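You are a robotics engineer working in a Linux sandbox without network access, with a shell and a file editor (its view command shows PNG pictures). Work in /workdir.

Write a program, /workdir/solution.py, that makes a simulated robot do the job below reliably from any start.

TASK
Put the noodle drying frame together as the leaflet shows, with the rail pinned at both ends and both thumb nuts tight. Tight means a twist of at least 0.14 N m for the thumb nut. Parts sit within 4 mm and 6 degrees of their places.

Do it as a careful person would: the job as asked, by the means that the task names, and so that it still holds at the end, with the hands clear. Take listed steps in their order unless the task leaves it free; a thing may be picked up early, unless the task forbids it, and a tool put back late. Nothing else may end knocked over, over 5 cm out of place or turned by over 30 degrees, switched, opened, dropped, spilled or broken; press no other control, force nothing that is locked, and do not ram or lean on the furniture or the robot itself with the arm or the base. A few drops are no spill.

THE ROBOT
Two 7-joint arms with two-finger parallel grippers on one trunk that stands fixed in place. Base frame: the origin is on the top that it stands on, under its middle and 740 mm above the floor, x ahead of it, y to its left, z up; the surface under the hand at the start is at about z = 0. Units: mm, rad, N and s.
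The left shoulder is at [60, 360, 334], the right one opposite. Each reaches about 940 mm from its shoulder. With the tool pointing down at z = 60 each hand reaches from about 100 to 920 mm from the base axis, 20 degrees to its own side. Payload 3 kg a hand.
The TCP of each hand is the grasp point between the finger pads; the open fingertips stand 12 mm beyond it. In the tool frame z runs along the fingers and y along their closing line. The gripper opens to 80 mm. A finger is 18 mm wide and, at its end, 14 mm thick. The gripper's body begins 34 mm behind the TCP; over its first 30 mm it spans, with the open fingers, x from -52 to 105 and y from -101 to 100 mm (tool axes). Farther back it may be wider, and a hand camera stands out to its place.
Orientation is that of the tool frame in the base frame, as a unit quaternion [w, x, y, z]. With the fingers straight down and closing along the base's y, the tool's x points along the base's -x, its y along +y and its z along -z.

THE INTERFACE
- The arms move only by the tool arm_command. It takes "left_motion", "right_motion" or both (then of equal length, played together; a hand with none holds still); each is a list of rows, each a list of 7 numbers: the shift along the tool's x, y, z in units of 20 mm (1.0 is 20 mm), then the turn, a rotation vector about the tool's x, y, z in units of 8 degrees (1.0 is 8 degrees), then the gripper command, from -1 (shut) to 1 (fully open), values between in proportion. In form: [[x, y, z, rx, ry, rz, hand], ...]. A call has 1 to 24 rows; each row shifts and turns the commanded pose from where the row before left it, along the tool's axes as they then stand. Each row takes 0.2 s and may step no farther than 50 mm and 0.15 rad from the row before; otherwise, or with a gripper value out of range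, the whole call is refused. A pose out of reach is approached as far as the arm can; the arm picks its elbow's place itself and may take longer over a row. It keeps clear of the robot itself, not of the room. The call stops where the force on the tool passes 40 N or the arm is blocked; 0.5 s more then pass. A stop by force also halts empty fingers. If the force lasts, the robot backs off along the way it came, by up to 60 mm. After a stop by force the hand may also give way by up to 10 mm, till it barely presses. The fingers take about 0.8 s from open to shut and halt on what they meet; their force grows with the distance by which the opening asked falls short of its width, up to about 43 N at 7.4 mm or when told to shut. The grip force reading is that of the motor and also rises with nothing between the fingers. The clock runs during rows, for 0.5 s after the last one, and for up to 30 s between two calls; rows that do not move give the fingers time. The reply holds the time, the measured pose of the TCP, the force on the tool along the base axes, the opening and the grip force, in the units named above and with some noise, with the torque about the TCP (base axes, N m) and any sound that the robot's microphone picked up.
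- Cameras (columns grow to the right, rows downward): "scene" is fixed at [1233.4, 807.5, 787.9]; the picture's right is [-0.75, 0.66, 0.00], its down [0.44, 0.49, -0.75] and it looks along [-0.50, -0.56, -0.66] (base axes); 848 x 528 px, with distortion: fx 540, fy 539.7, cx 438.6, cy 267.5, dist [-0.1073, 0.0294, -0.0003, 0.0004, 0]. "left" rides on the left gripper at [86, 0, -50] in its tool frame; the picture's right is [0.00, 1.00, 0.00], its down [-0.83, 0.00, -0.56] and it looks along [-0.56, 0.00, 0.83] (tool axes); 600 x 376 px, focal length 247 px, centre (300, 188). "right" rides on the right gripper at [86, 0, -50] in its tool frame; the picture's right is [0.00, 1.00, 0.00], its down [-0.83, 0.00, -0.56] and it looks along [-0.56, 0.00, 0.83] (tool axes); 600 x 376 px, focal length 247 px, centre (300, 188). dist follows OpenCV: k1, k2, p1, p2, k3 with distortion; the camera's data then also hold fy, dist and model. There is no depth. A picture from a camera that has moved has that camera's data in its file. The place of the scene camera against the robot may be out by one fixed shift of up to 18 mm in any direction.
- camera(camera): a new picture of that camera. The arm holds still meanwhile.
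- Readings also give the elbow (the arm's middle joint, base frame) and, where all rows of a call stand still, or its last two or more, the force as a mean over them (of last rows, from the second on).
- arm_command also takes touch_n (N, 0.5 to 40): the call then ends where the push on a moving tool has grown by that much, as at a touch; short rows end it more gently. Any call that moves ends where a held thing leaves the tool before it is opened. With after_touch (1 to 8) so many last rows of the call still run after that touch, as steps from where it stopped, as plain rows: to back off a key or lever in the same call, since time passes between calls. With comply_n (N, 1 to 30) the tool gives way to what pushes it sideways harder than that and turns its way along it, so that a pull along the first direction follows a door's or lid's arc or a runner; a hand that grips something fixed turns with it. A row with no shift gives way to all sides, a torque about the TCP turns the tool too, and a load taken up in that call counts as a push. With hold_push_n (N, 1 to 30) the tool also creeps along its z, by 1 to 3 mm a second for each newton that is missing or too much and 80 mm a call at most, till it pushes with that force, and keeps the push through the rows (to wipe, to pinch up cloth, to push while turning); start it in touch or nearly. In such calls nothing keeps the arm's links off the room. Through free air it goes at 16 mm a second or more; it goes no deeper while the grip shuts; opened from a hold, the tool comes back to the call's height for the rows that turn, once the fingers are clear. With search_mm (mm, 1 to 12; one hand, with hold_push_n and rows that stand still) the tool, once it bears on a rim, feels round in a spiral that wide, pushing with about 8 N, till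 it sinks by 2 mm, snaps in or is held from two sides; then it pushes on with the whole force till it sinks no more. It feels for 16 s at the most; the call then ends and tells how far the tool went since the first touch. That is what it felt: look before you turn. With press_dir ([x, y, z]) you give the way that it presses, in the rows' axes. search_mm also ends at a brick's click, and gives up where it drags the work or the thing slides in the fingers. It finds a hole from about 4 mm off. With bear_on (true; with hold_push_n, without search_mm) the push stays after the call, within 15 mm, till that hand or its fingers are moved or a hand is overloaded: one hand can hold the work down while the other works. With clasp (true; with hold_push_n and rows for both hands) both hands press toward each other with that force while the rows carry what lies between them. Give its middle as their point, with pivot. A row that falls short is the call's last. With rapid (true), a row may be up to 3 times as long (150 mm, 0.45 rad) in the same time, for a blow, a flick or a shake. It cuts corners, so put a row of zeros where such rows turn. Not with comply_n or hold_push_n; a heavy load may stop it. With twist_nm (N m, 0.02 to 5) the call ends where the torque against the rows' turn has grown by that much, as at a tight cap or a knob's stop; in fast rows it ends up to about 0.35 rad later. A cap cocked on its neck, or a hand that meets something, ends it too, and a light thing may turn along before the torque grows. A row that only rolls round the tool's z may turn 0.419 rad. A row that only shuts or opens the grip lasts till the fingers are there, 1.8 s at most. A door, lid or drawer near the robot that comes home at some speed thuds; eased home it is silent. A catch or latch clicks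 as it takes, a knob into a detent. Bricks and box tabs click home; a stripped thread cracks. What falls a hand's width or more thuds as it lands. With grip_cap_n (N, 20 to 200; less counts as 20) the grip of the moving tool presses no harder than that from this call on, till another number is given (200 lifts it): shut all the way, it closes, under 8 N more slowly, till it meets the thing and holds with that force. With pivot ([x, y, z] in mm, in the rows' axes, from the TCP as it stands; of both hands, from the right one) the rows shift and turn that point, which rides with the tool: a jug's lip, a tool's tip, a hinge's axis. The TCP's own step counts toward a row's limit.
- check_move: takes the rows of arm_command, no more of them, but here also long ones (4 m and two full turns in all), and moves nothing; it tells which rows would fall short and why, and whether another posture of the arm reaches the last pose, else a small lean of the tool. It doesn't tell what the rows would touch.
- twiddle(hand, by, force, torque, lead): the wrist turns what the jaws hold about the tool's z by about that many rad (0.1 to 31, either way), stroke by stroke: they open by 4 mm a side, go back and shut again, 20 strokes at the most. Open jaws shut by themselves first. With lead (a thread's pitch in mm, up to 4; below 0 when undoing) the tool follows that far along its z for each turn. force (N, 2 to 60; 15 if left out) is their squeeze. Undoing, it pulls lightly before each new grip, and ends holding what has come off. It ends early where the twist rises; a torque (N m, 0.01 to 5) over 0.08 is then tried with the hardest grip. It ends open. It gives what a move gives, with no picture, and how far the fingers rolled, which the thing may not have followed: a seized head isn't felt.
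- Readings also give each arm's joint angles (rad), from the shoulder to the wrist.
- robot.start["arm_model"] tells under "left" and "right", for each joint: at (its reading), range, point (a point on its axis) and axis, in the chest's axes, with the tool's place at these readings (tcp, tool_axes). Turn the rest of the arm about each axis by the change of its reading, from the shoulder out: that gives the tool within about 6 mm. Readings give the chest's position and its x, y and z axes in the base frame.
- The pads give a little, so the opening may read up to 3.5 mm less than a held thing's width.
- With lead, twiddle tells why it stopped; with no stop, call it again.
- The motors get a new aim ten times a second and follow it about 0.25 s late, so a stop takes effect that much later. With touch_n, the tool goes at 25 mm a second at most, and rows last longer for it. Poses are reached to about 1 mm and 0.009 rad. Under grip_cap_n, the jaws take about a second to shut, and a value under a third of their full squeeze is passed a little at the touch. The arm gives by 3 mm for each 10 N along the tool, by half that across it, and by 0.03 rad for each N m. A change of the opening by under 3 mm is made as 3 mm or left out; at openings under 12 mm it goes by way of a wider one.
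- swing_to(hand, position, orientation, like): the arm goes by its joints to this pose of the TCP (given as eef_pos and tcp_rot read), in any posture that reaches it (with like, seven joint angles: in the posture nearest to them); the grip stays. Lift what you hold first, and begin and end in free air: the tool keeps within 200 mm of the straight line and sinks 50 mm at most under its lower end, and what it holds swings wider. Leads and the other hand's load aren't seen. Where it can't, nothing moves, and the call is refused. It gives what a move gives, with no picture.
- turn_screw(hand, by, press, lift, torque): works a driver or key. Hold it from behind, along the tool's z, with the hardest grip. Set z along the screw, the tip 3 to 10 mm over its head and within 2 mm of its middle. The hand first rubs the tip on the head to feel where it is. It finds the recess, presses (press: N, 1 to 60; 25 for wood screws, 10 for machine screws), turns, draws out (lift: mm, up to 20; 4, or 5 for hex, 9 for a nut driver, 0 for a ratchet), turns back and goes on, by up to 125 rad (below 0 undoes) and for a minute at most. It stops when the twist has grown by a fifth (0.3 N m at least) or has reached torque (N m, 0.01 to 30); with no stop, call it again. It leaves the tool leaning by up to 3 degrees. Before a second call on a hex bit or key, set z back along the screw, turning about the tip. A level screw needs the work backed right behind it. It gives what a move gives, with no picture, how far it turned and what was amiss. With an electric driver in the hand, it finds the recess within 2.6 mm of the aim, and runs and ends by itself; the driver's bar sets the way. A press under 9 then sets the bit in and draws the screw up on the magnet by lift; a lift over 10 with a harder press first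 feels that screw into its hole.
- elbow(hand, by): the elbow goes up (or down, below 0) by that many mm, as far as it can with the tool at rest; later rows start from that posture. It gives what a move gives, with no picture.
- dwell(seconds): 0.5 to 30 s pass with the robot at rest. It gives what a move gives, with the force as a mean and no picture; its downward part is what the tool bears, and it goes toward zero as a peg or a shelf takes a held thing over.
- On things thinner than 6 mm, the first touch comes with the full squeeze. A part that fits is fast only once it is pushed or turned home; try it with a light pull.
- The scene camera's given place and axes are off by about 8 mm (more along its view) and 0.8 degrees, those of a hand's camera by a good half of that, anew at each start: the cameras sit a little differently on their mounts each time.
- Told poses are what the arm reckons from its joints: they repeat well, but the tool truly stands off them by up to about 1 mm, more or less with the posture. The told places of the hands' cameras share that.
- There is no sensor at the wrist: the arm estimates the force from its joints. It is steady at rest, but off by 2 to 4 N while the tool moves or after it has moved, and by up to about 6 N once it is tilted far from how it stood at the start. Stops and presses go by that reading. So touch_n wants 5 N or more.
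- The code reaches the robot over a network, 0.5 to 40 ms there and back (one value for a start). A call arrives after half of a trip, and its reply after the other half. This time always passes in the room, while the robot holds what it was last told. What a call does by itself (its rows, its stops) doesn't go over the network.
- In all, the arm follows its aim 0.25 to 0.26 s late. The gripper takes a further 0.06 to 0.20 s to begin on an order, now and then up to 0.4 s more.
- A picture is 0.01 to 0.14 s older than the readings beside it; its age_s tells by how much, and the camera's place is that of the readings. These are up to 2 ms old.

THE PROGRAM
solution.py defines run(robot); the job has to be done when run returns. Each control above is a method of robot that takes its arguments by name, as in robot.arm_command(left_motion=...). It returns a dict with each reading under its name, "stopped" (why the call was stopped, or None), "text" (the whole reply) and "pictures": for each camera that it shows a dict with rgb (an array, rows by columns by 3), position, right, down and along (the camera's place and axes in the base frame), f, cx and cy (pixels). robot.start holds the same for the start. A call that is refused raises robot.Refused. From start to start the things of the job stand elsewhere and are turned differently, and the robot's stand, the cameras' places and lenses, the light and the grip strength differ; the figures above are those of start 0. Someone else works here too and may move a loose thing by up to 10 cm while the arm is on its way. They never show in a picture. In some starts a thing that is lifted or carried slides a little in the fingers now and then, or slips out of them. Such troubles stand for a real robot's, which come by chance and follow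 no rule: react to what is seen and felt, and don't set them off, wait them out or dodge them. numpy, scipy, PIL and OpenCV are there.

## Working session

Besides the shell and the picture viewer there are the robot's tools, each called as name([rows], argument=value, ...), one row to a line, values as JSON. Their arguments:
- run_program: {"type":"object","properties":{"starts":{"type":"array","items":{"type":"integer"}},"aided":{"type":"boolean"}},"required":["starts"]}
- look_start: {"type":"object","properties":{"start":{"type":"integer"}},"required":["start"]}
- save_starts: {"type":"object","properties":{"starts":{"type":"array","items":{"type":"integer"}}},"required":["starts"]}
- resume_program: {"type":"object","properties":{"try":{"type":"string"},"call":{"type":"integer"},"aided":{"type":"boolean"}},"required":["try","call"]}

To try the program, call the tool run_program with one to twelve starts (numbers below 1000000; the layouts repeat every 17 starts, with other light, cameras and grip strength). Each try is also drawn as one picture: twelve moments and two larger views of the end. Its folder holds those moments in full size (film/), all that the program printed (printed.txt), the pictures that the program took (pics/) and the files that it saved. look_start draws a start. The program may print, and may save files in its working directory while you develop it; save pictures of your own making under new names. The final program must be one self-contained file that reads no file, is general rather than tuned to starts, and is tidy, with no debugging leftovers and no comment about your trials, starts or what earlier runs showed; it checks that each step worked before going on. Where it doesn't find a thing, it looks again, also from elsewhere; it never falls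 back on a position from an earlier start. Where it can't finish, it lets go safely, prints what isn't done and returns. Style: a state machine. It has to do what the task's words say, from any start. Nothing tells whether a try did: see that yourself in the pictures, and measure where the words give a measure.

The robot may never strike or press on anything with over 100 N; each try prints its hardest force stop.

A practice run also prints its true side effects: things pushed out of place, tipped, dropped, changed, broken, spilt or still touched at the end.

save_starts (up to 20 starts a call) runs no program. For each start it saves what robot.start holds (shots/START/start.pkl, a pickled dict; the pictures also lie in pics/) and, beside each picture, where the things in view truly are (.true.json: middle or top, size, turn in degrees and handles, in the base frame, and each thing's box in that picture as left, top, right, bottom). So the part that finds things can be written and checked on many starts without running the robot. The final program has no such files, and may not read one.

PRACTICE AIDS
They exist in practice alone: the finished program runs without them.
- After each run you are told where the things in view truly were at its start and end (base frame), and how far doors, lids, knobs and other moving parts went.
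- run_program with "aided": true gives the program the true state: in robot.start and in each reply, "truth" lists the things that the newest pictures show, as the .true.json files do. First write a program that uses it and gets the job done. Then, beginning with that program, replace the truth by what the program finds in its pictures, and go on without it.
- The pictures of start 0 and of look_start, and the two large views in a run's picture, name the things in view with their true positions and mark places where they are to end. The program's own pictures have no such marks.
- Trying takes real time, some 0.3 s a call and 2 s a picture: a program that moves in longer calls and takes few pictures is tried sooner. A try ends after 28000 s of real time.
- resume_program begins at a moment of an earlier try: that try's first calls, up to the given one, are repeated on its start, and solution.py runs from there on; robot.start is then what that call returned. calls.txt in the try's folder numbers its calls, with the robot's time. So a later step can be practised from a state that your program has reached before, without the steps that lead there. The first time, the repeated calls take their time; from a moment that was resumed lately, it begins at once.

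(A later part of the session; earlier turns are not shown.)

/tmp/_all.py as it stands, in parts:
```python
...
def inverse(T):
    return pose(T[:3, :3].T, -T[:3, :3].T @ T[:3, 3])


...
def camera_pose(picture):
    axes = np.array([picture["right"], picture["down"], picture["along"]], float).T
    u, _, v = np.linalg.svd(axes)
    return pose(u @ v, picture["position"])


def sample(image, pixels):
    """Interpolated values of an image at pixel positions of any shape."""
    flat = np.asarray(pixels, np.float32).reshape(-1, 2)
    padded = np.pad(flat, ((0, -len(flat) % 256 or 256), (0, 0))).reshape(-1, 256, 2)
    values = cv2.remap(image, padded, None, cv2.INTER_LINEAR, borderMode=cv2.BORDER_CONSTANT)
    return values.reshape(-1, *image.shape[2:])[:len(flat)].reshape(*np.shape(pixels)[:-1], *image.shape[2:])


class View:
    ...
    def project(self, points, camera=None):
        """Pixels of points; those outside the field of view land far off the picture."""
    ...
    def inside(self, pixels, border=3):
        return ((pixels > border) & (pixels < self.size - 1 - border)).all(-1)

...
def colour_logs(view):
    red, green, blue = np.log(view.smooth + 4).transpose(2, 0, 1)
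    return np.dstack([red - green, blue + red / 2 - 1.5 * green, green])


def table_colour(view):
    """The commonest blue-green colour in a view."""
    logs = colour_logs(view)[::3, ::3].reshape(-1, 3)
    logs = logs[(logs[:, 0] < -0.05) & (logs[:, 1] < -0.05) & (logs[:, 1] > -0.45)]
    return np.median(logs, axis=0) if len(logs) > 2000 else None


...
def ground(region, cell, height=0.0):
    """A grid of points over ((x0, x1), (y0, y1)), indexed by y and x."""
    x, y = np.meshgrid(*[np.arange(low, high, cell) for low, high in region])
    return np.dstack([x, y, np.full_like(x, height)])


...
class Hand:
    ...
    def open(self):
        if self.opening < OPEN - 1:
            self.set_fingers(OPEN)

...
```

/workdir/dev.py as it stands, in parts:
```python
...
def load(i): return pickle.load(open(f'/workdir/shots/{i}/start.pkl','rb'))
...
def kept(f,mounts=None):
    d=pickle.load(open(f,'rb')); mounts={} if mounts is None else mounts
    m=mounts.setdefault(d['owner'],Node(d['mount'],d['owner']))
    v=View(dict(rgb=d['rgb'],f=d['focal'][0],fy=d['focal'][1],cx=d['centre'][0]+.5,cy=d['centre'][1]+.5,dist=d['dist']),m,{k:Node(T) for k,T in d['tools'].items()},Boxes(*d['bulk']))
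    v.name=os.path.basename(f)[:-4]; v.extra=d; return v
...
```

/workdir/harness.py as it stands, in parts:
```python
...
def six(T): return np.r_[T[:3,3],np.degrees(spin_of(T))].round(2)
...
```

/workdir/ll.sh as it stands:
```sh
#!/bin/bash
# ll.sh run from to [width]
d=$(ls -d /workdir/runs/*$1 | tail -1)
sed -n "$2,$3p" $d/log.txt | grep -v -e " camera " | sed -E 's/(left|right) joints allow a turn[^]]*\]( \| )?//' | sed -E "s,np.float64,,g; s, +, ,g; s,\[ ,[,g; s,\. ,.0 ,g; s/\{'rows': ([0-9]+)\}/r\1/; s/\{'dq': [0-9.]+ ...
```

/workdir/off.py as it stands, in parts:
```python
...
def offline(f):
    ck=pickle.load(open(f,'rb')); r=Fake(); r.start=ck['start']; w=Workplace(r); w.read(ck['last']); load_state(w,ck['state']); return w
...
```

```bash
cd /workdir && ./ll.sh 026_start13 96 260 230 | grep -v -e "^ = v" -e inspect
```

```text
#64 t=174.9 arm_c l [806.7 327.2 62.8] F[-0.1 0.5 0.0] gap 60.0 r4 
#65 t=177.7 arm_c l [807.3 327.3 18.2] F[-1.5 0.8 0.1] gap 60.0 {touch_n: 15 rows: 11} 
#66 t=179.3 arm_c l [807.3 327.1 18.3] F[-1.9 -0.2 0.5] gap 45.8 r2 
#67 t=180.6 arm_c l [806.7 327.1 73.5] F[-1.6 -1.3 -1.4] gap 45.8 r4 
STATE join
 grip upright 1.0 94
#69 t=183.3 swing l [706.4 305.2 199.4] F[-1.2 0.9 0.6] gap 45.6  
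#70 t=184.8 swing l [655.4 231.4 123.6] F[-0.7 -0.7 -0.7] gap 45.6  
SLID [-48.02 -0.05 28.06 -0.0 110.39 0.1 ] [-50.54 -0.22 26.63 -0.24 106.62 0.09] 0.2595522794794472 0.963974877098863
 fit plank 1.00/31 upright 0.96/102
 aim inhand [-50.52 -0.24 26.62 -0.28 106.62 0.06] host [634.46 103.83 0.0 0.0 0.0 80.83]
#72 t=187.0 arm_c l [663.6 217.0 116.1] F[0.2 -0.8 -0.7] gap 45.6 r7 
 over [-2.7 -3.3 31.6] [0.2 -0.8 -0.7]
#73 t=191.9 arm_c l [656.2 227.8 100.0] F[-1.0 -2.1 1.5] gap 45.6 {touch_n: 12 rows: 22} 
entered upright False [-1.0 -1.6 15.9] [-1.0 -2.1 1.5]
#74 t=193.5 arm_c l [656.1 228.3 85.4] F[-2.3 -0.1 7.6] gap 45.6 {touch_n: 10 rows: 5} 
home [-0.8 -1.6 1.4] [-2.3 -0.1 7.6]
#75 t=195.0 arm_c l [656.1 228.4 85.4] F[-0.1 -1.2 2.1] gap 55.7 r2 
#76 t=196.5 arm_c l [661.7 265.8 94.6] F[-1.3 -0.1 3.2] gap 55.7 r5 
#77 t=197.8 arm_c l [661.8 265.9 94.6] F[-1.5 0.0 3.1] gap 79.7 r2 
 fit plank 0.93/196 upright 0.95/130
seated upright [-0.3 0.06 -0.43 -0.08 -0.19 0.44] host [635.42 103.04 1.06 0.01 -0.02 80.86]
STATE choose
CHECKPOINT 01 call 79 cpu 79.2
PLAN upright left 4.45 [803.43 402.89 8.0 ] [-8.42 -0.0 55.0 -142.8 -0.01 -109.57] [438.0 -175.0 8.] cpu 93.0
STATE pick
#80 t=213.3 swing l [676.3 359.7 94.8] F[-0.4 -0.3 0.7] gap 79.7  
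#81 t=215.7 swing l [749.0 411.5 71.6] F[-0.7 -1.1 -0.2] gap 79.7  
#84 t=217.5 arm_c l [749.6 411.6 62.5] F[-0.8 -0.3 1.3] gap 59.8 r4 
#85 t=220.2 arm_c l [749.9 411.1 17.6] F[-1.0 0.0 0.9] gap 59.8 {touch_n: 15 rows: 11} 
#86 t=221.8 arm_c l [749.9 411.1 17.6] F[-0.7 -0.1 1.0] gap 45.8 r2 
#87 t=223.1 arm_c l [750.1 411.2 72.8] F[-0.8 1.3 0.2] gap 32.2 r4 STOP the held thing left the tool; the 
TROUBLE the upright has slipped out of the fingers
STATE recover
#88 t=224.6 dwell r [329.9 -719.8 380.5] F[-0.7 0.1 0.7] gap 79.9 {seconds: 1} 
#89 t=227.0 arm_c l [739.1 412.7 111.2] F[-0.7 0.5 1.4] gap 0.0 {touch_n: 20 rows: 5} 
#90 t=228.4 swing l [840.5 504.0 389.1] F[-2.1 0.3 1.0] gap 0.0  
#91 t=232.1 swing l [632.6 5.8 382.0] F[0.5 0.8 -0.3] gap 0.0  
#92 t=233.6 arm_c l [632.6 5.9 381.9] F[0.9 0.8 -0.3] gap 79.9 r2 
#94 t=235.7 swing l [707.3 240.7 355.1] F[-1.3 -0.2 2.8] gap 79.9  
 fit plank 0.99/212 upright 0.90/130
STATE choose
#97 t=239.7 swing l [798.4 382.4 245.8] F[0.2 -0.9 0.8] gap 79.9  
#99 t=241.0 swing l [779.0 497.6 244.4] F[-0.3 -1.7 1.7] gap 79.9  
SEEK 804.8252173129634 403.30673224359754 [(nut [892.9 72.93 0.0 0.0 0.0 0.0] 0.97) (upright [806.41 397.37 8.01 -121.77 11.2 121.77] 0.96)] []
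PLAN upright left 4.12 [806.41 397.37 8.01] [-8.85 0.0 55.0 147.45 -0.0 103.24] [438.0 -175.0 8.] cpu 112.8
STATE pick
#102 t=261.6 swing l [752.4 407.6 72.1] F[-0.5 1.1 1.0] gap 79.9  
#105 t=263.4 arm_c l [753.6 408.4 62.4] F[-1.0 0.4 2.4] gap 60.0 r4 
#106 t=266.1 arm_c l [753.7 408.5 18.3] F[-1.1 -0.6 0.8] gap 60.0 {touch_n: 15 rows: 11} 
#107 t=268.0 arm_c l [753.7 408.5 18.1] F[-2.9 -0.7 3.6] gap 45.6 r2 
#108 t=269.6 arm_c l [754.1 407.9 73.1] F[-2.8 -0.1 0.1] gap 32.2 r4 STOP the held thing left the tool; the 
TROUBLE the upright has slipped out of the fingers
STATE recover
#109 t=271.1 dwell r [330.1 -719.3 380.5] F[-0.1 0.7 0.4] gap 79.9 {seconds: 1} 
#110 t=273.4 arm_c l [741.0 410.3 110.6] F[-0.9 1.1 0.2] gap 0.0 {touch_n: 20 rows: 5} 
#111 t=274.9 swing l [831.9 514.9 250.8] F[-1.7 -0.2 2.3] gap 0.0  
#112 t=277.3 swing l [590.1 23.4 381.5] F[0.4 0.2 -0.5] gap 0.0  
#113 t=279.0 arm_c l [590.3 24.3 381.2] F[0.1 0.3 -0.8] gap 79.9 r2 
#115 t=281.1 swing l [673.7 264.9 349.1] F[0.3 0.0 2.1] gap 79.9  
 fit plank 0.99/218 upright 0.93/127
STATE choose
#118 t=284.6 swing l [798.8 378.2 245.2] F[-1.4 -1.1 1.6] gap 79.9  
#120 t=285.9 swing l [778.4 492.9 244.9] F[-1.6 -0.1 -0.3] gap 79.9  
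SEEK 807.9296855382493 398.05749196920243 [(nut [892.9 72.93 0.0 0.0 0.0 0.0] 0.97) (upright [807.93 372.35 8.01 -112.54 26.5 112.54] 0.96)] []
PLAN upright left 4.73 [807.93 372.35 8.01] [-7.87 -0.0 55.0 -137.89 -0.0 -115.7 ] [438.0 -175.0 8.] cpu 132.6
STATE pick
#123 t=306.1 swing l [759.1 396.9 70.8] F[-0.5 1.1 0.2] gap 79.9  
#126 t=308.0 arm_c l [759.4 397.8 62.0] F[-1.8 1.5 1.5] gap 60.0 r4 
#127 t=310.7 arm_c l [759.3 398.3 16.9] F[-1.3 0.4 0.7] gap 60.0 {touch_n: 15 rows: 11} 
#128 t=312.1 arm_c l [759.3 398.2 17.1] F[-1.5 0.4 0.5] gap 45.8 r2 
#129 t=313.4 arm_c l [759.3 398.3 71.6] F[-1.1 0.1 -1.1] gap 45.8 r4 
STATE relay
#130 t=315.8 swing l [896.0 389.4 387.7] F[-2.5 -1.0 0.2] gap 45.8  
#131 t=320.1 swing l [437.6 -230.0 60.8] F[0.3 0.5 0.6] gap 45.8  
 grip upright 0.94 103
#133 t=323.3 arm_c l [438.1 -230.2 17.3] F[-1.0 2.2 3.9] gap 45.8 {touch_n: 7 rows: 13} 
#134 t=324.6 arm_c l [437.7 -230.1 14.5] F[0.4 1.6 -0.2] gap 57.8 r2 
#135 t=326.1 arm_c l [437.6 -237.0 54.1] F[-0.7 -0.2 -0.6] gap 57.8 r5 
STATE choose
PLAN upright right 1.17 [438.0 -175.0 8.] [-8.85 0.0 55.0 -147.45 0.0 -103.24] False cpu 133.7
STATE pick
#136 t=328.2 swing l [588.2 -155.8 92.8] F[-1.2 0.3 0.6] gap 57.8  
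#137 t=330.9 swing l [683.7 406.2 279.9] F[0.1 1.9 -1.0] gap 57.8  
#138 t=332.7 swing l [329.2 718.5 380.1] F[-1.8 0.5 0.7] gap 57.8  
#139 t=334.6 arm_c l [329.7 720.3 380.2] F[-1.6 -0.1 0.9] gap 79.7 r2 
#140 t=339.1 swing r [438.1 -229.5 71.9] F[-0.4 -1.3 0.0] gap 79.9  
#143 t=340.9 arm_c r [436.0 -231.1 62.4] F[-0.9 -1.3 0.4] gap 60.0 r4 
#144 t=343.6 arm_c r [436.3 -230.6 17.9] F[0.3 -0.3 0.3] gap 60.0 {touch_n: 15 rows: 11} 
#145 t=344.9 arm_c r [436.3 -230.6 17.9] F[0.1 0.2 0.5] gap 45.8 r2 
#146 t=346.4 arm_c r [435.9 -230.3 72.6] F[-0.7 -0.3 0.8] gap 25.0 r4 STOP the held thing left the tool; the 
 near right [0.124 0.183 0.222 2.674 1.044 0.328 -2.231] [60.0 38.0 29.0 60.0 60.0 60.0 60.0 60.0 60.0 60.]
TROUBLE the upright has slipped out of the fingers
#147 t=347.8 swing r [438.4 -228.8 62.6] F[-1.0 -1.2 -0.4] gap 0.0  
#148 t=351.2 swing r [330.9 -719.3 379.1] F[0.0 -0.2 0.2] gap 0.0  
JUDGE upright 231.4 0.8 | rail 186.8 | pin 309.8 123.4 | arm 578.5 373.8 | nut 362.8 356.5 | rod 288.5 291.9 298.2 320.9 335.2 351.5 t 351.2
```

```bash
cd /workdir && cat sv.py off.py dev.py | head -120; cat runs/026_start13/printed.txt; ls runs/026_start13 | head -30
```

```text
"""sv.py run cols width names... : overlay of the saved state on saved views (name! = no overlay)"""
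from dev import *
d=sorted(glob.glob('/workdir/runs/*'+sys.argv[1]) or glob.glob('/workdir/runs/*'+sys.argv[1]+'*'))[-1] if sys.argv[1]!='-' else sorted(glob.glob('/workdir/runs/*'))[-1]
ims=[]
for n in sys.argv[4:]:
    crop=None
    if ':' in n: n,c=n.split(':'); crop=[int(x) for x in c.split(',')]
    f=glob.glob(f'{d}/v{int(n.rstrip("!")):03d}?.pkl')[0]; v,P=withstate(f)
    im=draw(v,[] if n.endswith('!') else [p for p in P if p.kind!='leaflet'],4 if crop else 2,crop); im=fitin(im,int(sys.argv[3])); cv2.putText(im,v.name,(3,14),0,.5,(255,255,0),1); ims.append(im)
save(ims,cols=int(sys.argv[2])); print('ok',d)
from dev import *
import time
_cwd=os.getcwd(); os.chdir('/tmp'); CK=None; exec(open('/workdir/harness.py').read()); os.chdir(_cwd); LOG=sys.stdout
class Fake: pass
def offline(f):
    ck=pickle.load(open(f,'rb')); r=Fake(); r.start=ck['start']; w=Workplace(r); w.read(ck['last']); load_state(w,ck['state']); return w
def why(hand,route,opening,obst):
    route=np.array(route); g=hand.arm.hand_bulk(opening).moved(route).gaps(obst,8)
    c,q=hand.arm.postures(route[None],obst,None,30); c2,q2=hand.arm.postures(route[None],Boxes(),None,30)
    return 'gaps',g.min(1).round(1),'box',g.argmin(1),'cost',c.round(2),'free',c2.round(2)
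import glob,os,pickle,json,sys
_src=''.join(open(f).read()+'\n\n' for f in sorted(glob.glob('/workdir/src/*.py')))
open('/tmp/_all.py','w').write(_src)
exec(compile(_src,'/tmp/_all.py','exec'))
np.set_printoptions(precision=2,suppress=True,linewidth=170)
def pk(f): return pickle.load(open(f,'rb'))['pic']
def load(i): return pickle.load(open(f'/workdir/shots/{i}/start.pkl','rb'))
def truth(i):
    d={}
    for c in ('scene','left','right'):
        for t in json.load(open(f'/workdir/shots/{i}/pics/000_{c}.true.json'))['things']:
            d[(t['name'],tuple(t['centre']))]=t
    return [d[k] for k in sorted(d)]
def draw(view,parts,sc=2,crop=None):
    im=cv2.resize(view.rgb,None,fx=sc,fy=sc,interpolation=cv2.INTER_CUBIC)
    for p in parts:
        m=view.match(p,parts,1.5)
        px=view.project(carry(p.world(view.tools),m.points))
        for q,e in zip(px,m.errors):
            cv2.circle(im,tuple(int(round(x)) for x in (q+.5)*sc-.5),1,(0,255,0) if abs(e)<.5 else (255,255,0) if abs(e)<1 else (255,0,255),-1)
    if crop: im=im[crop[1]*sc:crop[3]*sc,crop[0]*sc:crop[2]*sc]
    return im
def save(ims,out='/workdir/v/a.png',cols=2):
    h=max(i.shape[0] for i in ims); w=max(i.shape[1] for i in ims)
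    ims=[np.pad(i,((0,h-i.shape[0]+2),(0,w-i.shape[1]+2),(0,0))) for i in ims]
    while len(ims)%cols: ims.append(ims[0]*0)
    cv2.imwrite(out,np.vstack([np.hstack(ims[k:k+cols]) for k in range(0,len(ims),cols)])[...,::-1])
def face(view,T,o,eu,ev,u0,u1,v0,v1,s=10,grid=5):
    us=(np.arange(u0*s,u1*s)+0.)/s; vs=np.arange(v0*s,v1*s)/s
    V,U=np.meshgrid(vs,us,indexing='ij')
    P=carry(T,np.array(o,float)+U[...,None]*np.array(eu,float)+V[...,None]*np.array(ev,float))
    im=cv2.remap(view.rgb,view.project(P).astype('f4'),None,cv2.INTER_CUBIC)
    ov=im.copy(); gu=range(int(np.ceil(u0/grid))*grid,int(u1),grid); gv=range(int(np.ceil(v0/grid))*grid,int(v1),grid)
    for u in gu: ov[:,int((u-u0)*s)]=(0,255,255)
    for v in gv: ov[int((v-v0)*s)]=(0,255,255)
    im=cv2.addWeighted(im,.7,ov,.3,0)
    for u in gu: cv2.putText(im,str(u),(int((u-u0)*s)+1,10),0,.35,(255,255,255),1)
    for v in gv: cv2.putText(im,str(v),(0,int((v-v0)*s)-1),0,.35,(255,255,255),1)
    return im
def kept(f,mounts=None):
    d=pickle.load(open(f,'rb')); mounts={} if mounts is None else mounts
    m=mounts.setdefault(d['owner'],Node(d['mount'],d['owner']))
    v=View(dict(rgb=d['rgb'],f=d['focal'][0],fy=d['focal'][1],cx=d['centre'][0]+.5,cy=d['centre'][1]+.5,dist=d['dist']),m,{k:Node(T) for k,T in d['tools'].items()},Boxes(*d['bulk']))
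    v.name=os.path.basename(f)[:-4]; v.extra=d; return v
def fitin(im,w=540):
    return cv2.resize(im,(w,int(w*im.shape[0]/im.shape[1])),interpolation=cv2.INTER_AREA)
def stateparts(s):
    P=[Part(k,T) for k,T,_,_ in s['parts']]
    for p,(_,_,par,ex) in zip(P,s['parts']): p.parent=P[par] if isinstance(par,int) else par
    return P
def withstate(f):
    v=kept(f); s=v.extra['state']; v.table_colour=s['colours'].get(v.mount.parent or 'scene'); return v,stateparts(s)
Trouble: the upright has slipped out of the fingers.
Trouble: the upright has slipped out of the fingers.
Trouble: the upright has slipped out of the fingers.
Trouble: the upright has slipped out of the fingers.
Trouble: the upright has slipped out of the fingers.
Not done: upright, rail, pin, pin, arm, arm, nut, nut, rod, rod, rod, rod, rod, rod
calls.txt
ck_00.pkl
ck_01.pkl
film
film.png
log.txt
pics
printed.txt
solution.py
v001s.pkl
v002l.pkl
v003l.pkl
v004r.pkl
v005r.pkl
v006r.pkl
v007r.pkl
v008r.pkl
v009l.pkl
v010l.pkl
v011l.pkl
v012r.pkl
v013s.pkl
v014r.pkl
v015r.pkl
v016s.pkl
v017r.pkl
v018l.pkl
v019s.pkl
v020l.pkl
v021l.pkl
```

```bash
cd /workdir && grep -e SURVEY runs/026*/log.txt | cut -c1-330; ./ll.sh 026_start12 1 70 200 | grep -v swing | head -60; python3 sv.py 026_start12 2 640 1 2 3 4 
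```

```text
runs/026_start0/log.txt:SURVEY 10 plank 0.97/1718 block 0.94/558 upright 0.96/749,0.97/833 rail 0.97/1228 arm 0.97/296,0.74/197 rod 0.89/611,0.92/506,0.93/277,0.97/244,0.87/392,0.97/237 pin 0.86/156,0.84/180 nut 0.98/120,0.98/111 17
runs/026_start11/log.txt:SURVEY 10 plank 0.94/1781 block 0.89/529 upright 0.98/920,0.94/589 rail 0.96/1176 arm 0.92/299,0.93/158 rod 0.83/660,0.88/464,0.78/563,0.92/363,0.96/316,0.97/284 pin 0.79/139,0.75/61 nut 0.97/109,0.97/156 17
runs/026_start12/log.txt:SURVEY 9 plank 0.95/1765 upright 0.88/714 rail 0.94/1195 arm 0.77/124 rod 0.81/366,0.84/357,0.80/345,0.85/336,0.87/556,0.75/353 pin 0.81/204 nut 0.92/52,0.92/123 13
runs/026_start13/log.txt:SURVEY 10 plank 0.98/1672 block 0.92/452 upright 0.97/649,0.94/596 rail 0.98/1105 arm 0.96/164,0.96/269 rod 0.98/256,0.99/233,0.95/747,0.92/521,0.96/385,0.94/578 pin 0.96/222,0.90/175 nut 0.98/98,0.96/106 17
runs/026_start14/log.txt:SURVEY 10 plank 0.92/1753 block 0.92/452 upright 0.96/583,0.95/575 rail 0.95/1020 arm 0.95/287,0.96/186 rod 0.85/577,0.84/463,0.93/402,0.88/352,0.89/366,0.86/407 pin 0.86/206,0.93/76 nut 0.98/109,0.99/80 17
runs/026_start15/log.txt:SURVEY 10 plank 0.98/1720 block 0.95/371 upright 0.96/404,0.95/753 rail 0.93/1157 arm 0.97/223,0.97/170 rod 0.97/332,0.93/654,0.96/346,0.90/530,0.95/383,0.88/468 pin 0.86/85,0.77/157 nut 0.98/84,0.98/106 17
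runs/026_start16/log.txt:SURVEY 10 plank 0.98/1712 block 0.91/548 upright 0.97/781,0.95/625 rail 0.98/1187 arm 0.98/449,0.97/203 rod 0.98/242,0.94/250,0.96/334,0.95/276,0.93/421,0.95/271 pin 0.91/139,0.78/182 nut 0.97/95,0.99/79 17
runs/026_start4/log.txt:SURVEY 10 plank 0.98/1960 block 0.94/496 upright 0.98/605,0.96/483 rail 0.96/1110 arm 0.98/309,0.99/117 rod 0.94/402,0.88/510,0.78/658,0.88/568,0.91/443,0.92/377 pin 0.92/146,0.88/48 nut 0.98/111,0.96/172 17
runs/026_start7/log.txt:SURVEY 10 plank 0.96/1641 block 0.95/525 upright 0.97/652,0.97/640 rail 0.98/1316 arm 0.97/203,0.98/362 rod 0.94/497,0.95/707,0.92/419,0.96/315,0.94/306,0.96/330 pin 0.97/81,0.87/61 nut 0.87/98,0.95/142 17
runs/026_start9/log.txt:SURVEY 10 plank 0.92/1749 block 0.91/494 upright 0.95/630,0.95/632 rail 0.95/1294 arm 0.96/370,0.90/334 rod 0.90/497,0.83/421,0.89/413,0.89/355,0.85/395,0.85/373 pin 0.90/216,0.98/92 nut 0.95/147,0.94/130 17
STATE survey
#1 t=1.2 arm_c l [558.3 260.9 380.5] F[1.2 0.4 0.2] gap 80.1 r3 
#2 t=2.3 arm_c r [532.2 -203.5 379.7] F[1.8 -1.6 -0.1] gap 80.1 r3 
 = v001s
 = v002l
 = v003l
 = v004r
 = v005r
 = v006r
 = v007r
 = v008r
 = v009l
 = v010l
 = v011l
SURVEY 9 plank 0.95/1765 upright 0.88/714 rail 0.94/1195 arm 0.77/124 rod 0.81/366,0.84/357,0.80/345,0.85/336,0.87/556,0.75/353 pin 0.81/204 nut 0.92/52,0.92/123 13
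STATE choose
CHECKPOINT 00 call 28 cpu 22.7
 = v012l
 = v013l
 = v014s
SEEK 750 170 [(upright [780.5 448.0 8.03 -127.22 0.14 127.21] 0.67) (pin [858.02 272.84 29.0 -0.0 -0.0 -0.0] 0.71)] [arm]
 = v015r
 = v016r
 = v017s
GONE upright [783.24 383.73 8.04 124.56 5.79 -124.57]
GONE rail [712.11 152.1 9.98 -0.02 -0.02 97.99]
GONE pin [778.3 227.53 29.0 0.0 -0.0 1.41]
GONE nut [778.74 140.78 0.0 -0.0 0.0 0.0 ]
GONE block [843.42 216.32 0.01 0.0 0.0 96.08]
GONE upright [780.5 448.0 8.03 -127.22 0.14 127.21]
GONE pin [858.02 272.84 29.0 -0.0 -0.0 -0.0 ]
SEEK 600 -170 [(rod [709.62 -285.47 16.02 0.0 -0.0 18.89] 0.69) (nut [825.75 -0.92 0.0 0.0 0.0 -0.0] 0.75)] [block upright rail arm pin nut]
ok /workdir/runs/026_start12
```

View /workdir/v/a.png

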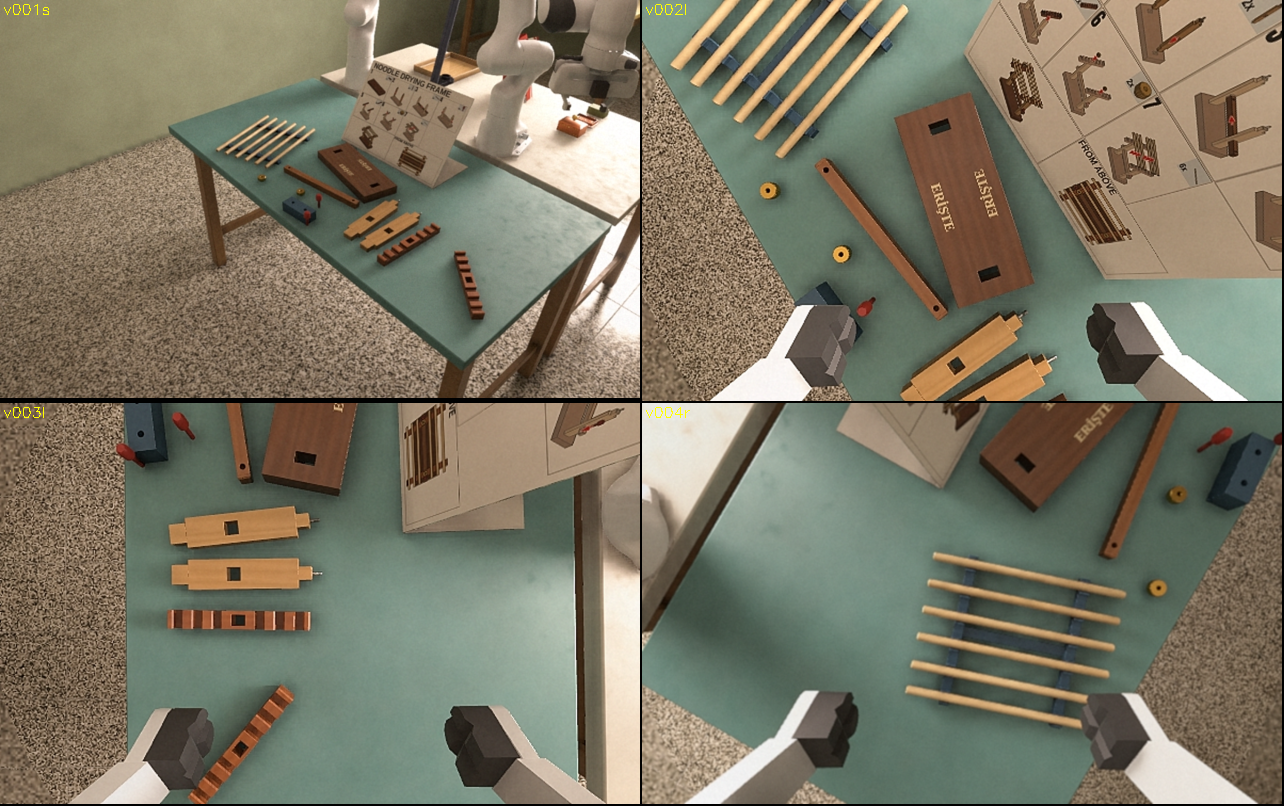

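```bash
cd /workdir && cat > t_.py <<'EOF'
from dev import *
for d in sorted(glob.glob('/workdir/runs/026*'))+sorted(glob.glob('/workdir/runs/025*')):
    out=[]
    for n in (1,2,4):
        f=glob.glob(f'{d}/v{n:03d}?.pkl')[0]; v=kept(f)
        c=table_colour(v)
        pts=ground(((420,800),(-450,650)),8); px=v.project(pts); ok=v.inside(px)
        L=sample(colour_logs(v),px[ok]); L=L[(L[:,0]<-0.05)&(L[:,1]<-0.05)&(L[:,1]>-0.45)]
        out.append((c.round(2),np.median(L,0).round(2)))
    print(d[-12:],*['%s/%s'%o for o in out])
EOF
python3 t_.py
```

```text
s/026_start0 [-0.13 -0.25  4.86]/[-0.14 -0.26  4.8 ] [-0.21 -0.26  4.93]/[-0.2  -0.27  4.87] [-0.24 -0.25  5.01]/[-0.23 -0.25  4.95]
/026_start11 [-0.2  -0.22  5.16]/[-0.2  -0.23  5.14] [-0.21 -0.24  5.11]/[-0.2  -0.23  5.1 ] [-0.22 -0.21  5.16]/[-0.21 -0.21  5.16]
/026_start12 [-0.15 -0.2   4.84]/[-0.16 -0.21  4.68] [-0.16 -0.21  4.82]/[-0.16 -0.21  4.75] [-0.18 -0.21  4.77]/[-0.18 -0.21  4.71]
/026_start13 [-0.19 -0.22  4.81]/[-0.19 -0.22  4.71] [-0.21 -0.24  4.68]/[-0.2  -0.24  4.64] [-0.18 -0.26  4.86]/[-0.17 -0.26  4.75]
/026_start14 [-0.22 -0.22  4.96]/[-0.23 -0.24  4.91] [-0.24 -0.26  4.8 ]/[-0.24 -0.27  4.77] [-0.19 -0.24  5.1 ]/[-0.19 -0.24  5.08]
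/026_start15 [-0.21 -0.18  4.9 ]/[-0.21 -0.18  4.79] [-0.2  -0.19  4.86]/[-0.19 -0.2   4.81] [-0.22 -0.2   4.76]/[-0.21 -0.2   4.68]
/026_start16 [-0.17 -0.18  4.99]/[-0.18 -0.2   4.93] [-0.19 -0.2   5.25]/[-0.19 -0.2   5.19] [-0.21 -0.18  5.06]/[-0.21 -0.18  5.02]
s/026_start4 [-0.18 -0.19  4.97]/[-0.18 -0.2   4.94] [-0.25 -0.19  5.13]/[-0.24 -0.19  5.13] [-0.2  -0.15  5.05]/[-0.19 -0.15  5.04]
s/026_start7 [-0.14 -0.19  5.29]/[-0.15 -0.19  5.26] [-0.18 -0.2   5.1 ]/[-0.18 -0.2   5.08] [-0.2  -0.19  5.13]/[-0.2  -0.19  5.12]
s/026_start9 [-0.15 -0.17  4.89]/[-0.16 -0.18  4.85] [-0.23 -0.2   4.85]/[-0.23 -0.2   4.82] [-0.19 -0.18  4.89]/[-0.19 -0.18  4.87]
s/025_start0 [-0.13 -0.25  4.86]/[-0.14 -0.26  4.8 ] [-0.21 -0.26  4.93]/[-0.2  -0.26  4.88] [-0.24 -0.25  5.01]/[-0.23 -0.25  4.95]
s/025_start1 [-0.16 -0.18  5.18]/[-0.16 -0.19  5.17] [-0.21 -0.2   5.01]/[-0.2  -0.2   4.99] [-0.19 -0.22  5.  ]/[-0.19 -0.22  4.98]
/025_start10 [-0.2  -0.2   5.11]/[-0.2  -0.21  5.09] [-0.15 -0.2   5.18]/[-0.14 -0.2   5.15] [-0.17 -0.21  5.05]/[-0.17 -0.21  5.04]
s/025_start2 [-0.23 -0.23  4.82]/[-0.25 -0.25  4.72] [-0.24 -0.25  4.8 ]/[-0.24 -0.25  4.76] [-0.2  -0.26  4.93]/[-0.21 -0.26  4.92]
s/025_start3 [-0.19 -0.2   5.09]/[-0.2  -0.21  5.04] [-0.16 -0.23  5.09]/[-0.16 -0.23  5.06] [-0.18 -0.22  5.  ]/[-0.17 -0.22  4.96]
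s/025_start7 [-0.14 -0.19  5.29]/[-0.15 -0.19  5.26] [-0.18 -0.2   5.1 ]/[-0.18 -0.2   5.08] [-0.2  -0.19  5.13]/[-0.2  -0.19  5.12]
s/025_start8 [-0.23 -0.27  4.78]/[-0.23 -0.27  4.68] [-0.23 -0.24  4.57]/[-0.23 -0.24  4.51] [-0.23 -0.24  4.82]/[-0.23 -0.25  4.78]
s/025_start9 [-0.15 -0.17  4.89]/[-0.16 -0.18  4.85] [-0.23 -0.2   4.85]/[-0.23 -0.2   4.82] [-0.19 -0.18  4.87]/[-0.19 -0.18  4.85]
```

```bash
cd /workdir && python3 sv.py 026_start12 2 640 14:200,120,680,440 15 16 '1!:380,150,580,300'; cat > t_.py <<'EOF'
from off import *
w=offline('runs/026_start12/ck_00.pkl')
ck=pickle.load(open('runs/026_start12/ck_00.pkl','rb'))
print(six(inverse(camera_pose(ck['start']['pictures']['scene']))@w.scene_mount.local))
for h in w.hands.values(): print(six(inverse(h.told_mount)@h.mount.local))
EOF
python3 t_.py
```

```text
ok /workdir/runs/026_start12
[-5.47  5.06 -2.41  0.19  0.03 -0.08]
[-2.5  -2.07 11.09  0.12 -0.11  0.58]
[-2.93  1.14  6.83 -0.37 -0.01 -0.4 ]
```

View /workdir/v/a.png

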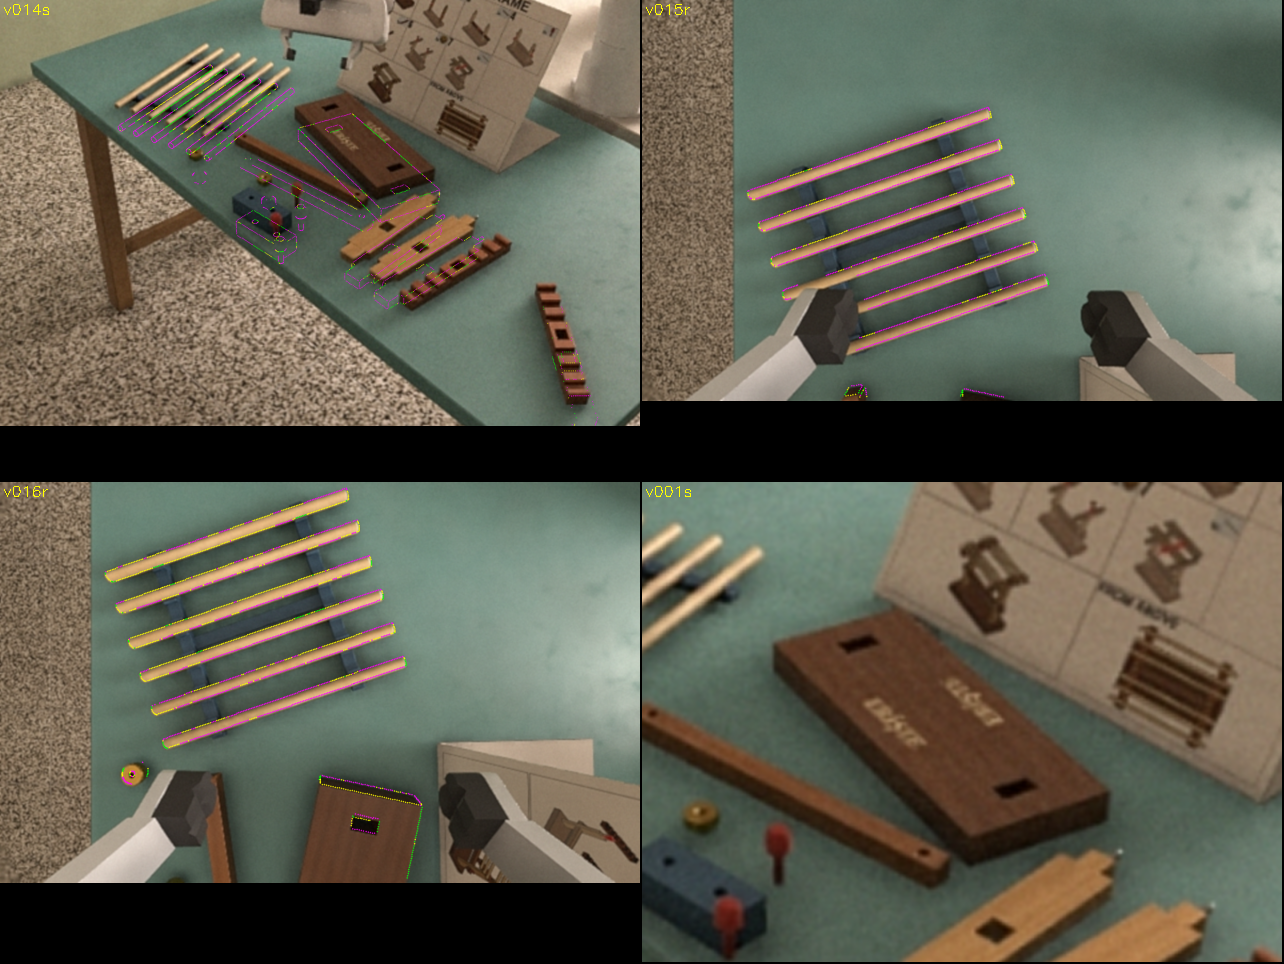

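```bash
cd /workdir && for s in 9 4 0 7 11; do echo == $s; grep -e PLAN runs/026_start$s/log.txt | sed -E 's, +, ,g' | cut -c1-150 | head -9; done; ./ll.sh 026_start9 100 140 170 | grep -v "^ = v"; python3 sv.py 026_start9 2 640 2 3 '20' '23'; ls runs/026_start9/v*.pkl | tr '\n' ' ' | sed 's,runs/026_start9/,,g; s,.pkl,,g'
```

```text
== 9
PLAN nut left 0.21 [791.47 159.4 0.01] [ -0. -0. 16. -68.88 166.3 0. ] [402. 676. 0.] cpu 31.6
PLAN nut left 1.29 [837.64 77.62 -0.01] [ 0. 0. 18.68 78.71 136.34 -17.45] [510. 604. 0.] cpu 41.3
PLAN pin left 1.01 [793.31 220.52 28.99] [ -6.72 -6.72 18.48 -135.35 -56.06 -66.01] [330. 784. 29.] cpu 62.3
PLAN pin left 0.89 [829.31 215.79 29.01] [ -6.01 -6.01 17.79 -128.75 -53.33 -74.33] [ 474. -224. 29.] cpu 96.4
PLAN upright left 2.08 [820.04 371.67 7.98] [ -8.87 -0. 55. -147.45 -0.02 -103.23] [534.1 471.9 8. ] cpu 113.0
PLAN upright left 0.91 [534.1 471.9 8. ] [ -8.85 -0. 55. -147.45 -0. -103.24] False cpu 126.2
PLAN upright left 0.22 [812.36 445.24 8. ] [ -8.85 -0. 55. -147.45 -0.01 -103.23] False cpu 127.7
== 4
PLAN nut right 0.33 [ 584.64 -147.41 0.01] [ -0. -0. 16. -178.46 23.49 -0. ] [ 474. -692. 0.] cpu 31.7
PLAN nut right 0.51 [ 584.03 -215.48 0.01] [ 0. -0. 16. -178.46 23.49 0. ] [ 582. -764. 0.] cpu 42.2
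PLAN arm left 3.81 [286.45 416.43 0.01] [ 0. -47. 17.68 -113.44 -113.44 -25.15] [474. 460. 0.] cpu 56.1
PLAN rail right 2.32 [ 502.09 -159.46 10. ] [-140. 0. 6.41 -0. 164.99 -0. ] [ 186. -620. 10.] cpu 71.1
PLAN upright right 2.62 [536.46 212.1 8.03] [ -8.83 -0. 55. -147.45 -0. -103.24] False cpu 82.5
PLAN upright left 6.43 [528.38 131.62 8.02] [ -7.86 -0. 55. -137.88 -0.01 -115.7 ] [233.9 291.9 8. ] cpu 88.9
PLAN upright right 2.35 [233.9 291.9 8. ] [ -7.88 -0. 55. 137.89 0. 115.7 ] False cpu 90.1
PLAN rail right 1.84 [ 186. -620. 10.] [-140. -0. 7.18 0. 155. 0. ] False cpu 91.5
== 0
PLAN nut left 1.81 [837.68 87.08 -0. ] [ -0. -0. 18.68 78.71 136.34 -17.45] [510. 460. 0.] cpu 30.1
PLAN nut left 3.51 [869.75 22.74 -0. ] [ -3.46 2. 18.85 151.23 -40.52 62.64] [438. 640. 0.] cpu 43.8
PLAN rail right 0.72 [749.7 126.36 9.99] [-140. -0. 7.19 0. 155. 0.02] [ 474. -512. 10.] cpu 54.9
PLAN pin left 4.9 [783.7 143.01 8.99] [ -7.38 0. 15. 137.89 -0. 115.7 ] [ 438. -116. 9.] cpu 91.7
PLAN upright left 0.34 [798.28 433.86 7.97] [ -8.88 -0. 55. -147.45 -0.01 -103.23] False cpu 103.8
PLAN upright left 0.2 [807.72 325.97 7.98] [ -8.87 -0. 55. -147.45 -0.01 -103.23] False cpu 105.3
PLAN rail right 0.26 [ 474. -512. 10.] [140. 0. 7.18 175.73 0. -38.96] False cpu 106.6
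PLAN pin right 1.47 [ 438. -116. 9.] [ -7.38 0. 15. 137.89 0. 115.7 ] False cpu 116.7
PLAN pin left 0.9 [833.32 271.13 29. ] [ -4.25 7.36 17.79 117. -67.55 67.55] False cpu 119.7
== 7
PLAN nut left 0.94 [790.74 113.5 0.01] [ -0. -0. 17.92 -175.04 -23.04 -23.04] [ 510. -296. 0.] cpu 31.5
PLAN nut left 0.47 [833.24 178.31 -0. ] [ -0. -0. 17.92 -168.77 -45.22 -22.22] [546. 784. 0.] cpu 45.4
PLAN rail left 0.59 [742.76 229.83 9.95] [ 140. -0. 6.9 -177.25 -0.01 31.26] [330. 712. 10.] cpu 60.1
PLAN upright left 0.38 [796.91 462.68 8.03] [ -8.83 -0. 55. -147.44 -0.02 -103.24] False cpu 76.8
PLAN upright left 1.98 [753.81 528.57 7.98] [ -8.87 -0. 55. -147.44 -0.02 -103.23] [ 402. -103. 8.] cpu 85.9
PLAN upright right 1.42 [ 402. -103. 8.] [ -8.85 0. 55. -147.45 0. -103.24] False cpu 86.8
PLAN rail left 0.23 [330. 712. 10.] [ 140. 0. 7.18 -175.73 0. 38.96] False cpu 88.0
PLAN pin left 2.99 [835.09 283.45 29.02] [ -2.46 9.18 18.48 110.28 -84.62 53.79] False cpu 101.8
PLAN pin left 0.51 [850.82 431.43 29. ] [ -4.25 7.36 17.79 117. -67.55 67.55] False cpu 104.6
== 11
PLAN nut right 1.45 [840.7 -12.45 0. ] [ -2.6 -1.5 18.99 -158.07 -42.36 -49.84] [ 510. -512. 0.] cpu 29.9
PLAN nut left 0.52 [793.18 95.61 0.02] [ -0. -0. 17.92 -178.46 0. -23.49] [438. 640. 0.] cpu 41.3
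PLAN pin left 1.12 [850.7 233.98 29.01] [ -2.46 9.18 18.48 110.28 -84.62 53.79] [ 474. -296. 29.] cpu 86.1
PLAN upright left 0.23 [732.55 303.88 8.04] [ -8.82 -0. 55. -147.44 -0.02 -103.24] False cpu 99.1
PLAN upright left 9.32 [848.36 395.03 8.04] [ -8.82 -0. 95. -0.01 110. 0.01] [ 390.1 -428.1 8. ] cpu 119.1
PLAN upright right 5.55 [ 390.1 -428.1 8. ] [ -7.88 0. 55. -137.89 0. -115.7 ] False cpu 120.5
PLAN rail left 2.39 [750.5 99.71 9.96] [ 140. -0. 7.22 -175.72 -0.01 38.96] False cpu 121.6
PLAN pin left 0.52 [788.28 291.44 29. ] [ -2.2 8.21 17.79 104.27 -80.01 60.2 ] False cpu 131.1
PLAN pin right 1.08 [ 474. -296. 29.] [ 6.01 -6.01 17.79 -46.7 -112.74 -26.96] False cpu 133.7
#65 t=153.8 arm_c l [787.1 214.9 92.9] F[-0.1 -2.7 -0.9] gap 32.0 r4 
#66 t=156.6 arm_c l [787.2 215.1 47.7] F[0.4 -2.2 -1.3] gap 32.0 {touch_n: 15 rows: 11} 
#67 t=157.9 arm_c l [787.2 215.1 47.7] F[0.4 -2.1 -1.0] gap 16.5 r2 
#68 t=159.2 arm_c l [786.8 214.9 101.8] F[0.4 -1.8 -1.5] gap 16.5 r4 
STATE relay
#69 t=161.9 swing l [338.3 781.8 93.4] F[3.1 0.5 -3.1] gap 16.5  
SLID [-9.35 0.21 18.55 16.65 127.04 8.14] [-5.65 0.79 19.92 18.17 139.4 6.53] 0.5945945945945946 0.7519774995880124
#71 t=165.2 arm_c l [338.3 781.1 49.9] F[2.3 1.0 -1.4] gap 16.5 {touch_n: 7 rows: 13} STOP the force on the tool changed by a
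#72 t=166.3 arm_c l [338.3 781.1 49.9] F[1.7 1.3 -2.3] gap 30.5 r2 
#73 t=167.9 arm_c l [363.2 774.6 79.9] F[1.7 1.9 -1.6] gap 30.5 r5 
STATE choose
PLAN pin left 0.89 [829.31 215.79 29.01] [-6.01 -6.01 17.79 -128.75 -53.33 -74.33] [474.0 -224.0 29.] cpu 96.4
STATE pick
#74 t=199.2 arm_c l [362.9 774.7 79.7] F[1.8 1.9 -1.3] gap 79.8 r2 
#75 t=201.4 swing l [824.0 208.7 101.5] F[-0.3 -1.5 -1.9] gap 79.8  
#78 t=203.2 arm_c l [823.8 209.9 92.6] F[-0.3 -3.2 -1.3] gap 32.0 r4 
#79 t=206.0 arm_c l [824.3 210.4 47.2] F[0.3 -2.4 -0.5] gap 32.0 {touch_n: 15 rows: 11} 
#80 t=207.3 arm_c l [824.4 210.4 47.3] F[0.4 -2.4 -0.5] gap 16.8 r2 
#81 t=208.6 arm_c l [824.0 210.3 101.8] F[0.3 -3.3 -2.5] gap 16.8 r4 
STATE relay
#82 t=211.7 swing l [653.0 15.1 200.1] F[1.3 1.0 -1.4] gap 16.8  
#83 t=214.3 swing l [479.0 -219.0 92.5] F[1.3 3.7 -0.2] gap 16.8  
SLID [-11.99 0.55 15.26 -47.0 112.81 -27.09] [-10.81 0.65 15.59 -48.23 115.65 -26.07] 0.7717189947959201 0.9487179487179487
#85 t=217.5 arm_c l [479.7 -219.9 45.9] F[0.1 3.1 1.4] gap 16.8 {touch_n: 7 rows: 13} 
#86 t=218.9 arm_c l [479.7 -219.9 45.9] F[0.1 2.9 1.4] gap 29.8 r2 
#87 t=220.4 arm_c l [503.5 -196.0 67.7] F[0.9 2.4 0.0] gap 29.8 r5 
STATE choose
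PLAN upright left 2.08 [820.04 371.67 7.98] [-8.87 -0.0 55.0 -147.45 -0.02 -103.23] [534.1 471.9 8.0 ] cpu 113.0
STATE pick
#88 t=237.7 arm_c l [503.3 -196.2 67.6] F[0.9 2.5 0.2] gap 80.0 r2 
#89 t=239.9 swing l [694.9 78.8 120.6] F[0.8 2.4 1.4] gap 80.0  
#90 t=241.3 swing l [765.0 365.8 72.1] F[0.6 -2.5 0.6] gap 80.0  
ok /workdir/runs/026_start9
v001s v002l v003l v004r v005r v006r v007r v008r v009l v010l v011l v012l v013s v014l v015l v016s v017l v018l v019s v020l v021l v022s v023l v024l v025s v026l v027l v028s v029l v030l v031l v032s v033l v034s v035l v036l v037l v038s v039l v040l v041s v042l v043l v044s v045l v046l v047s 
```

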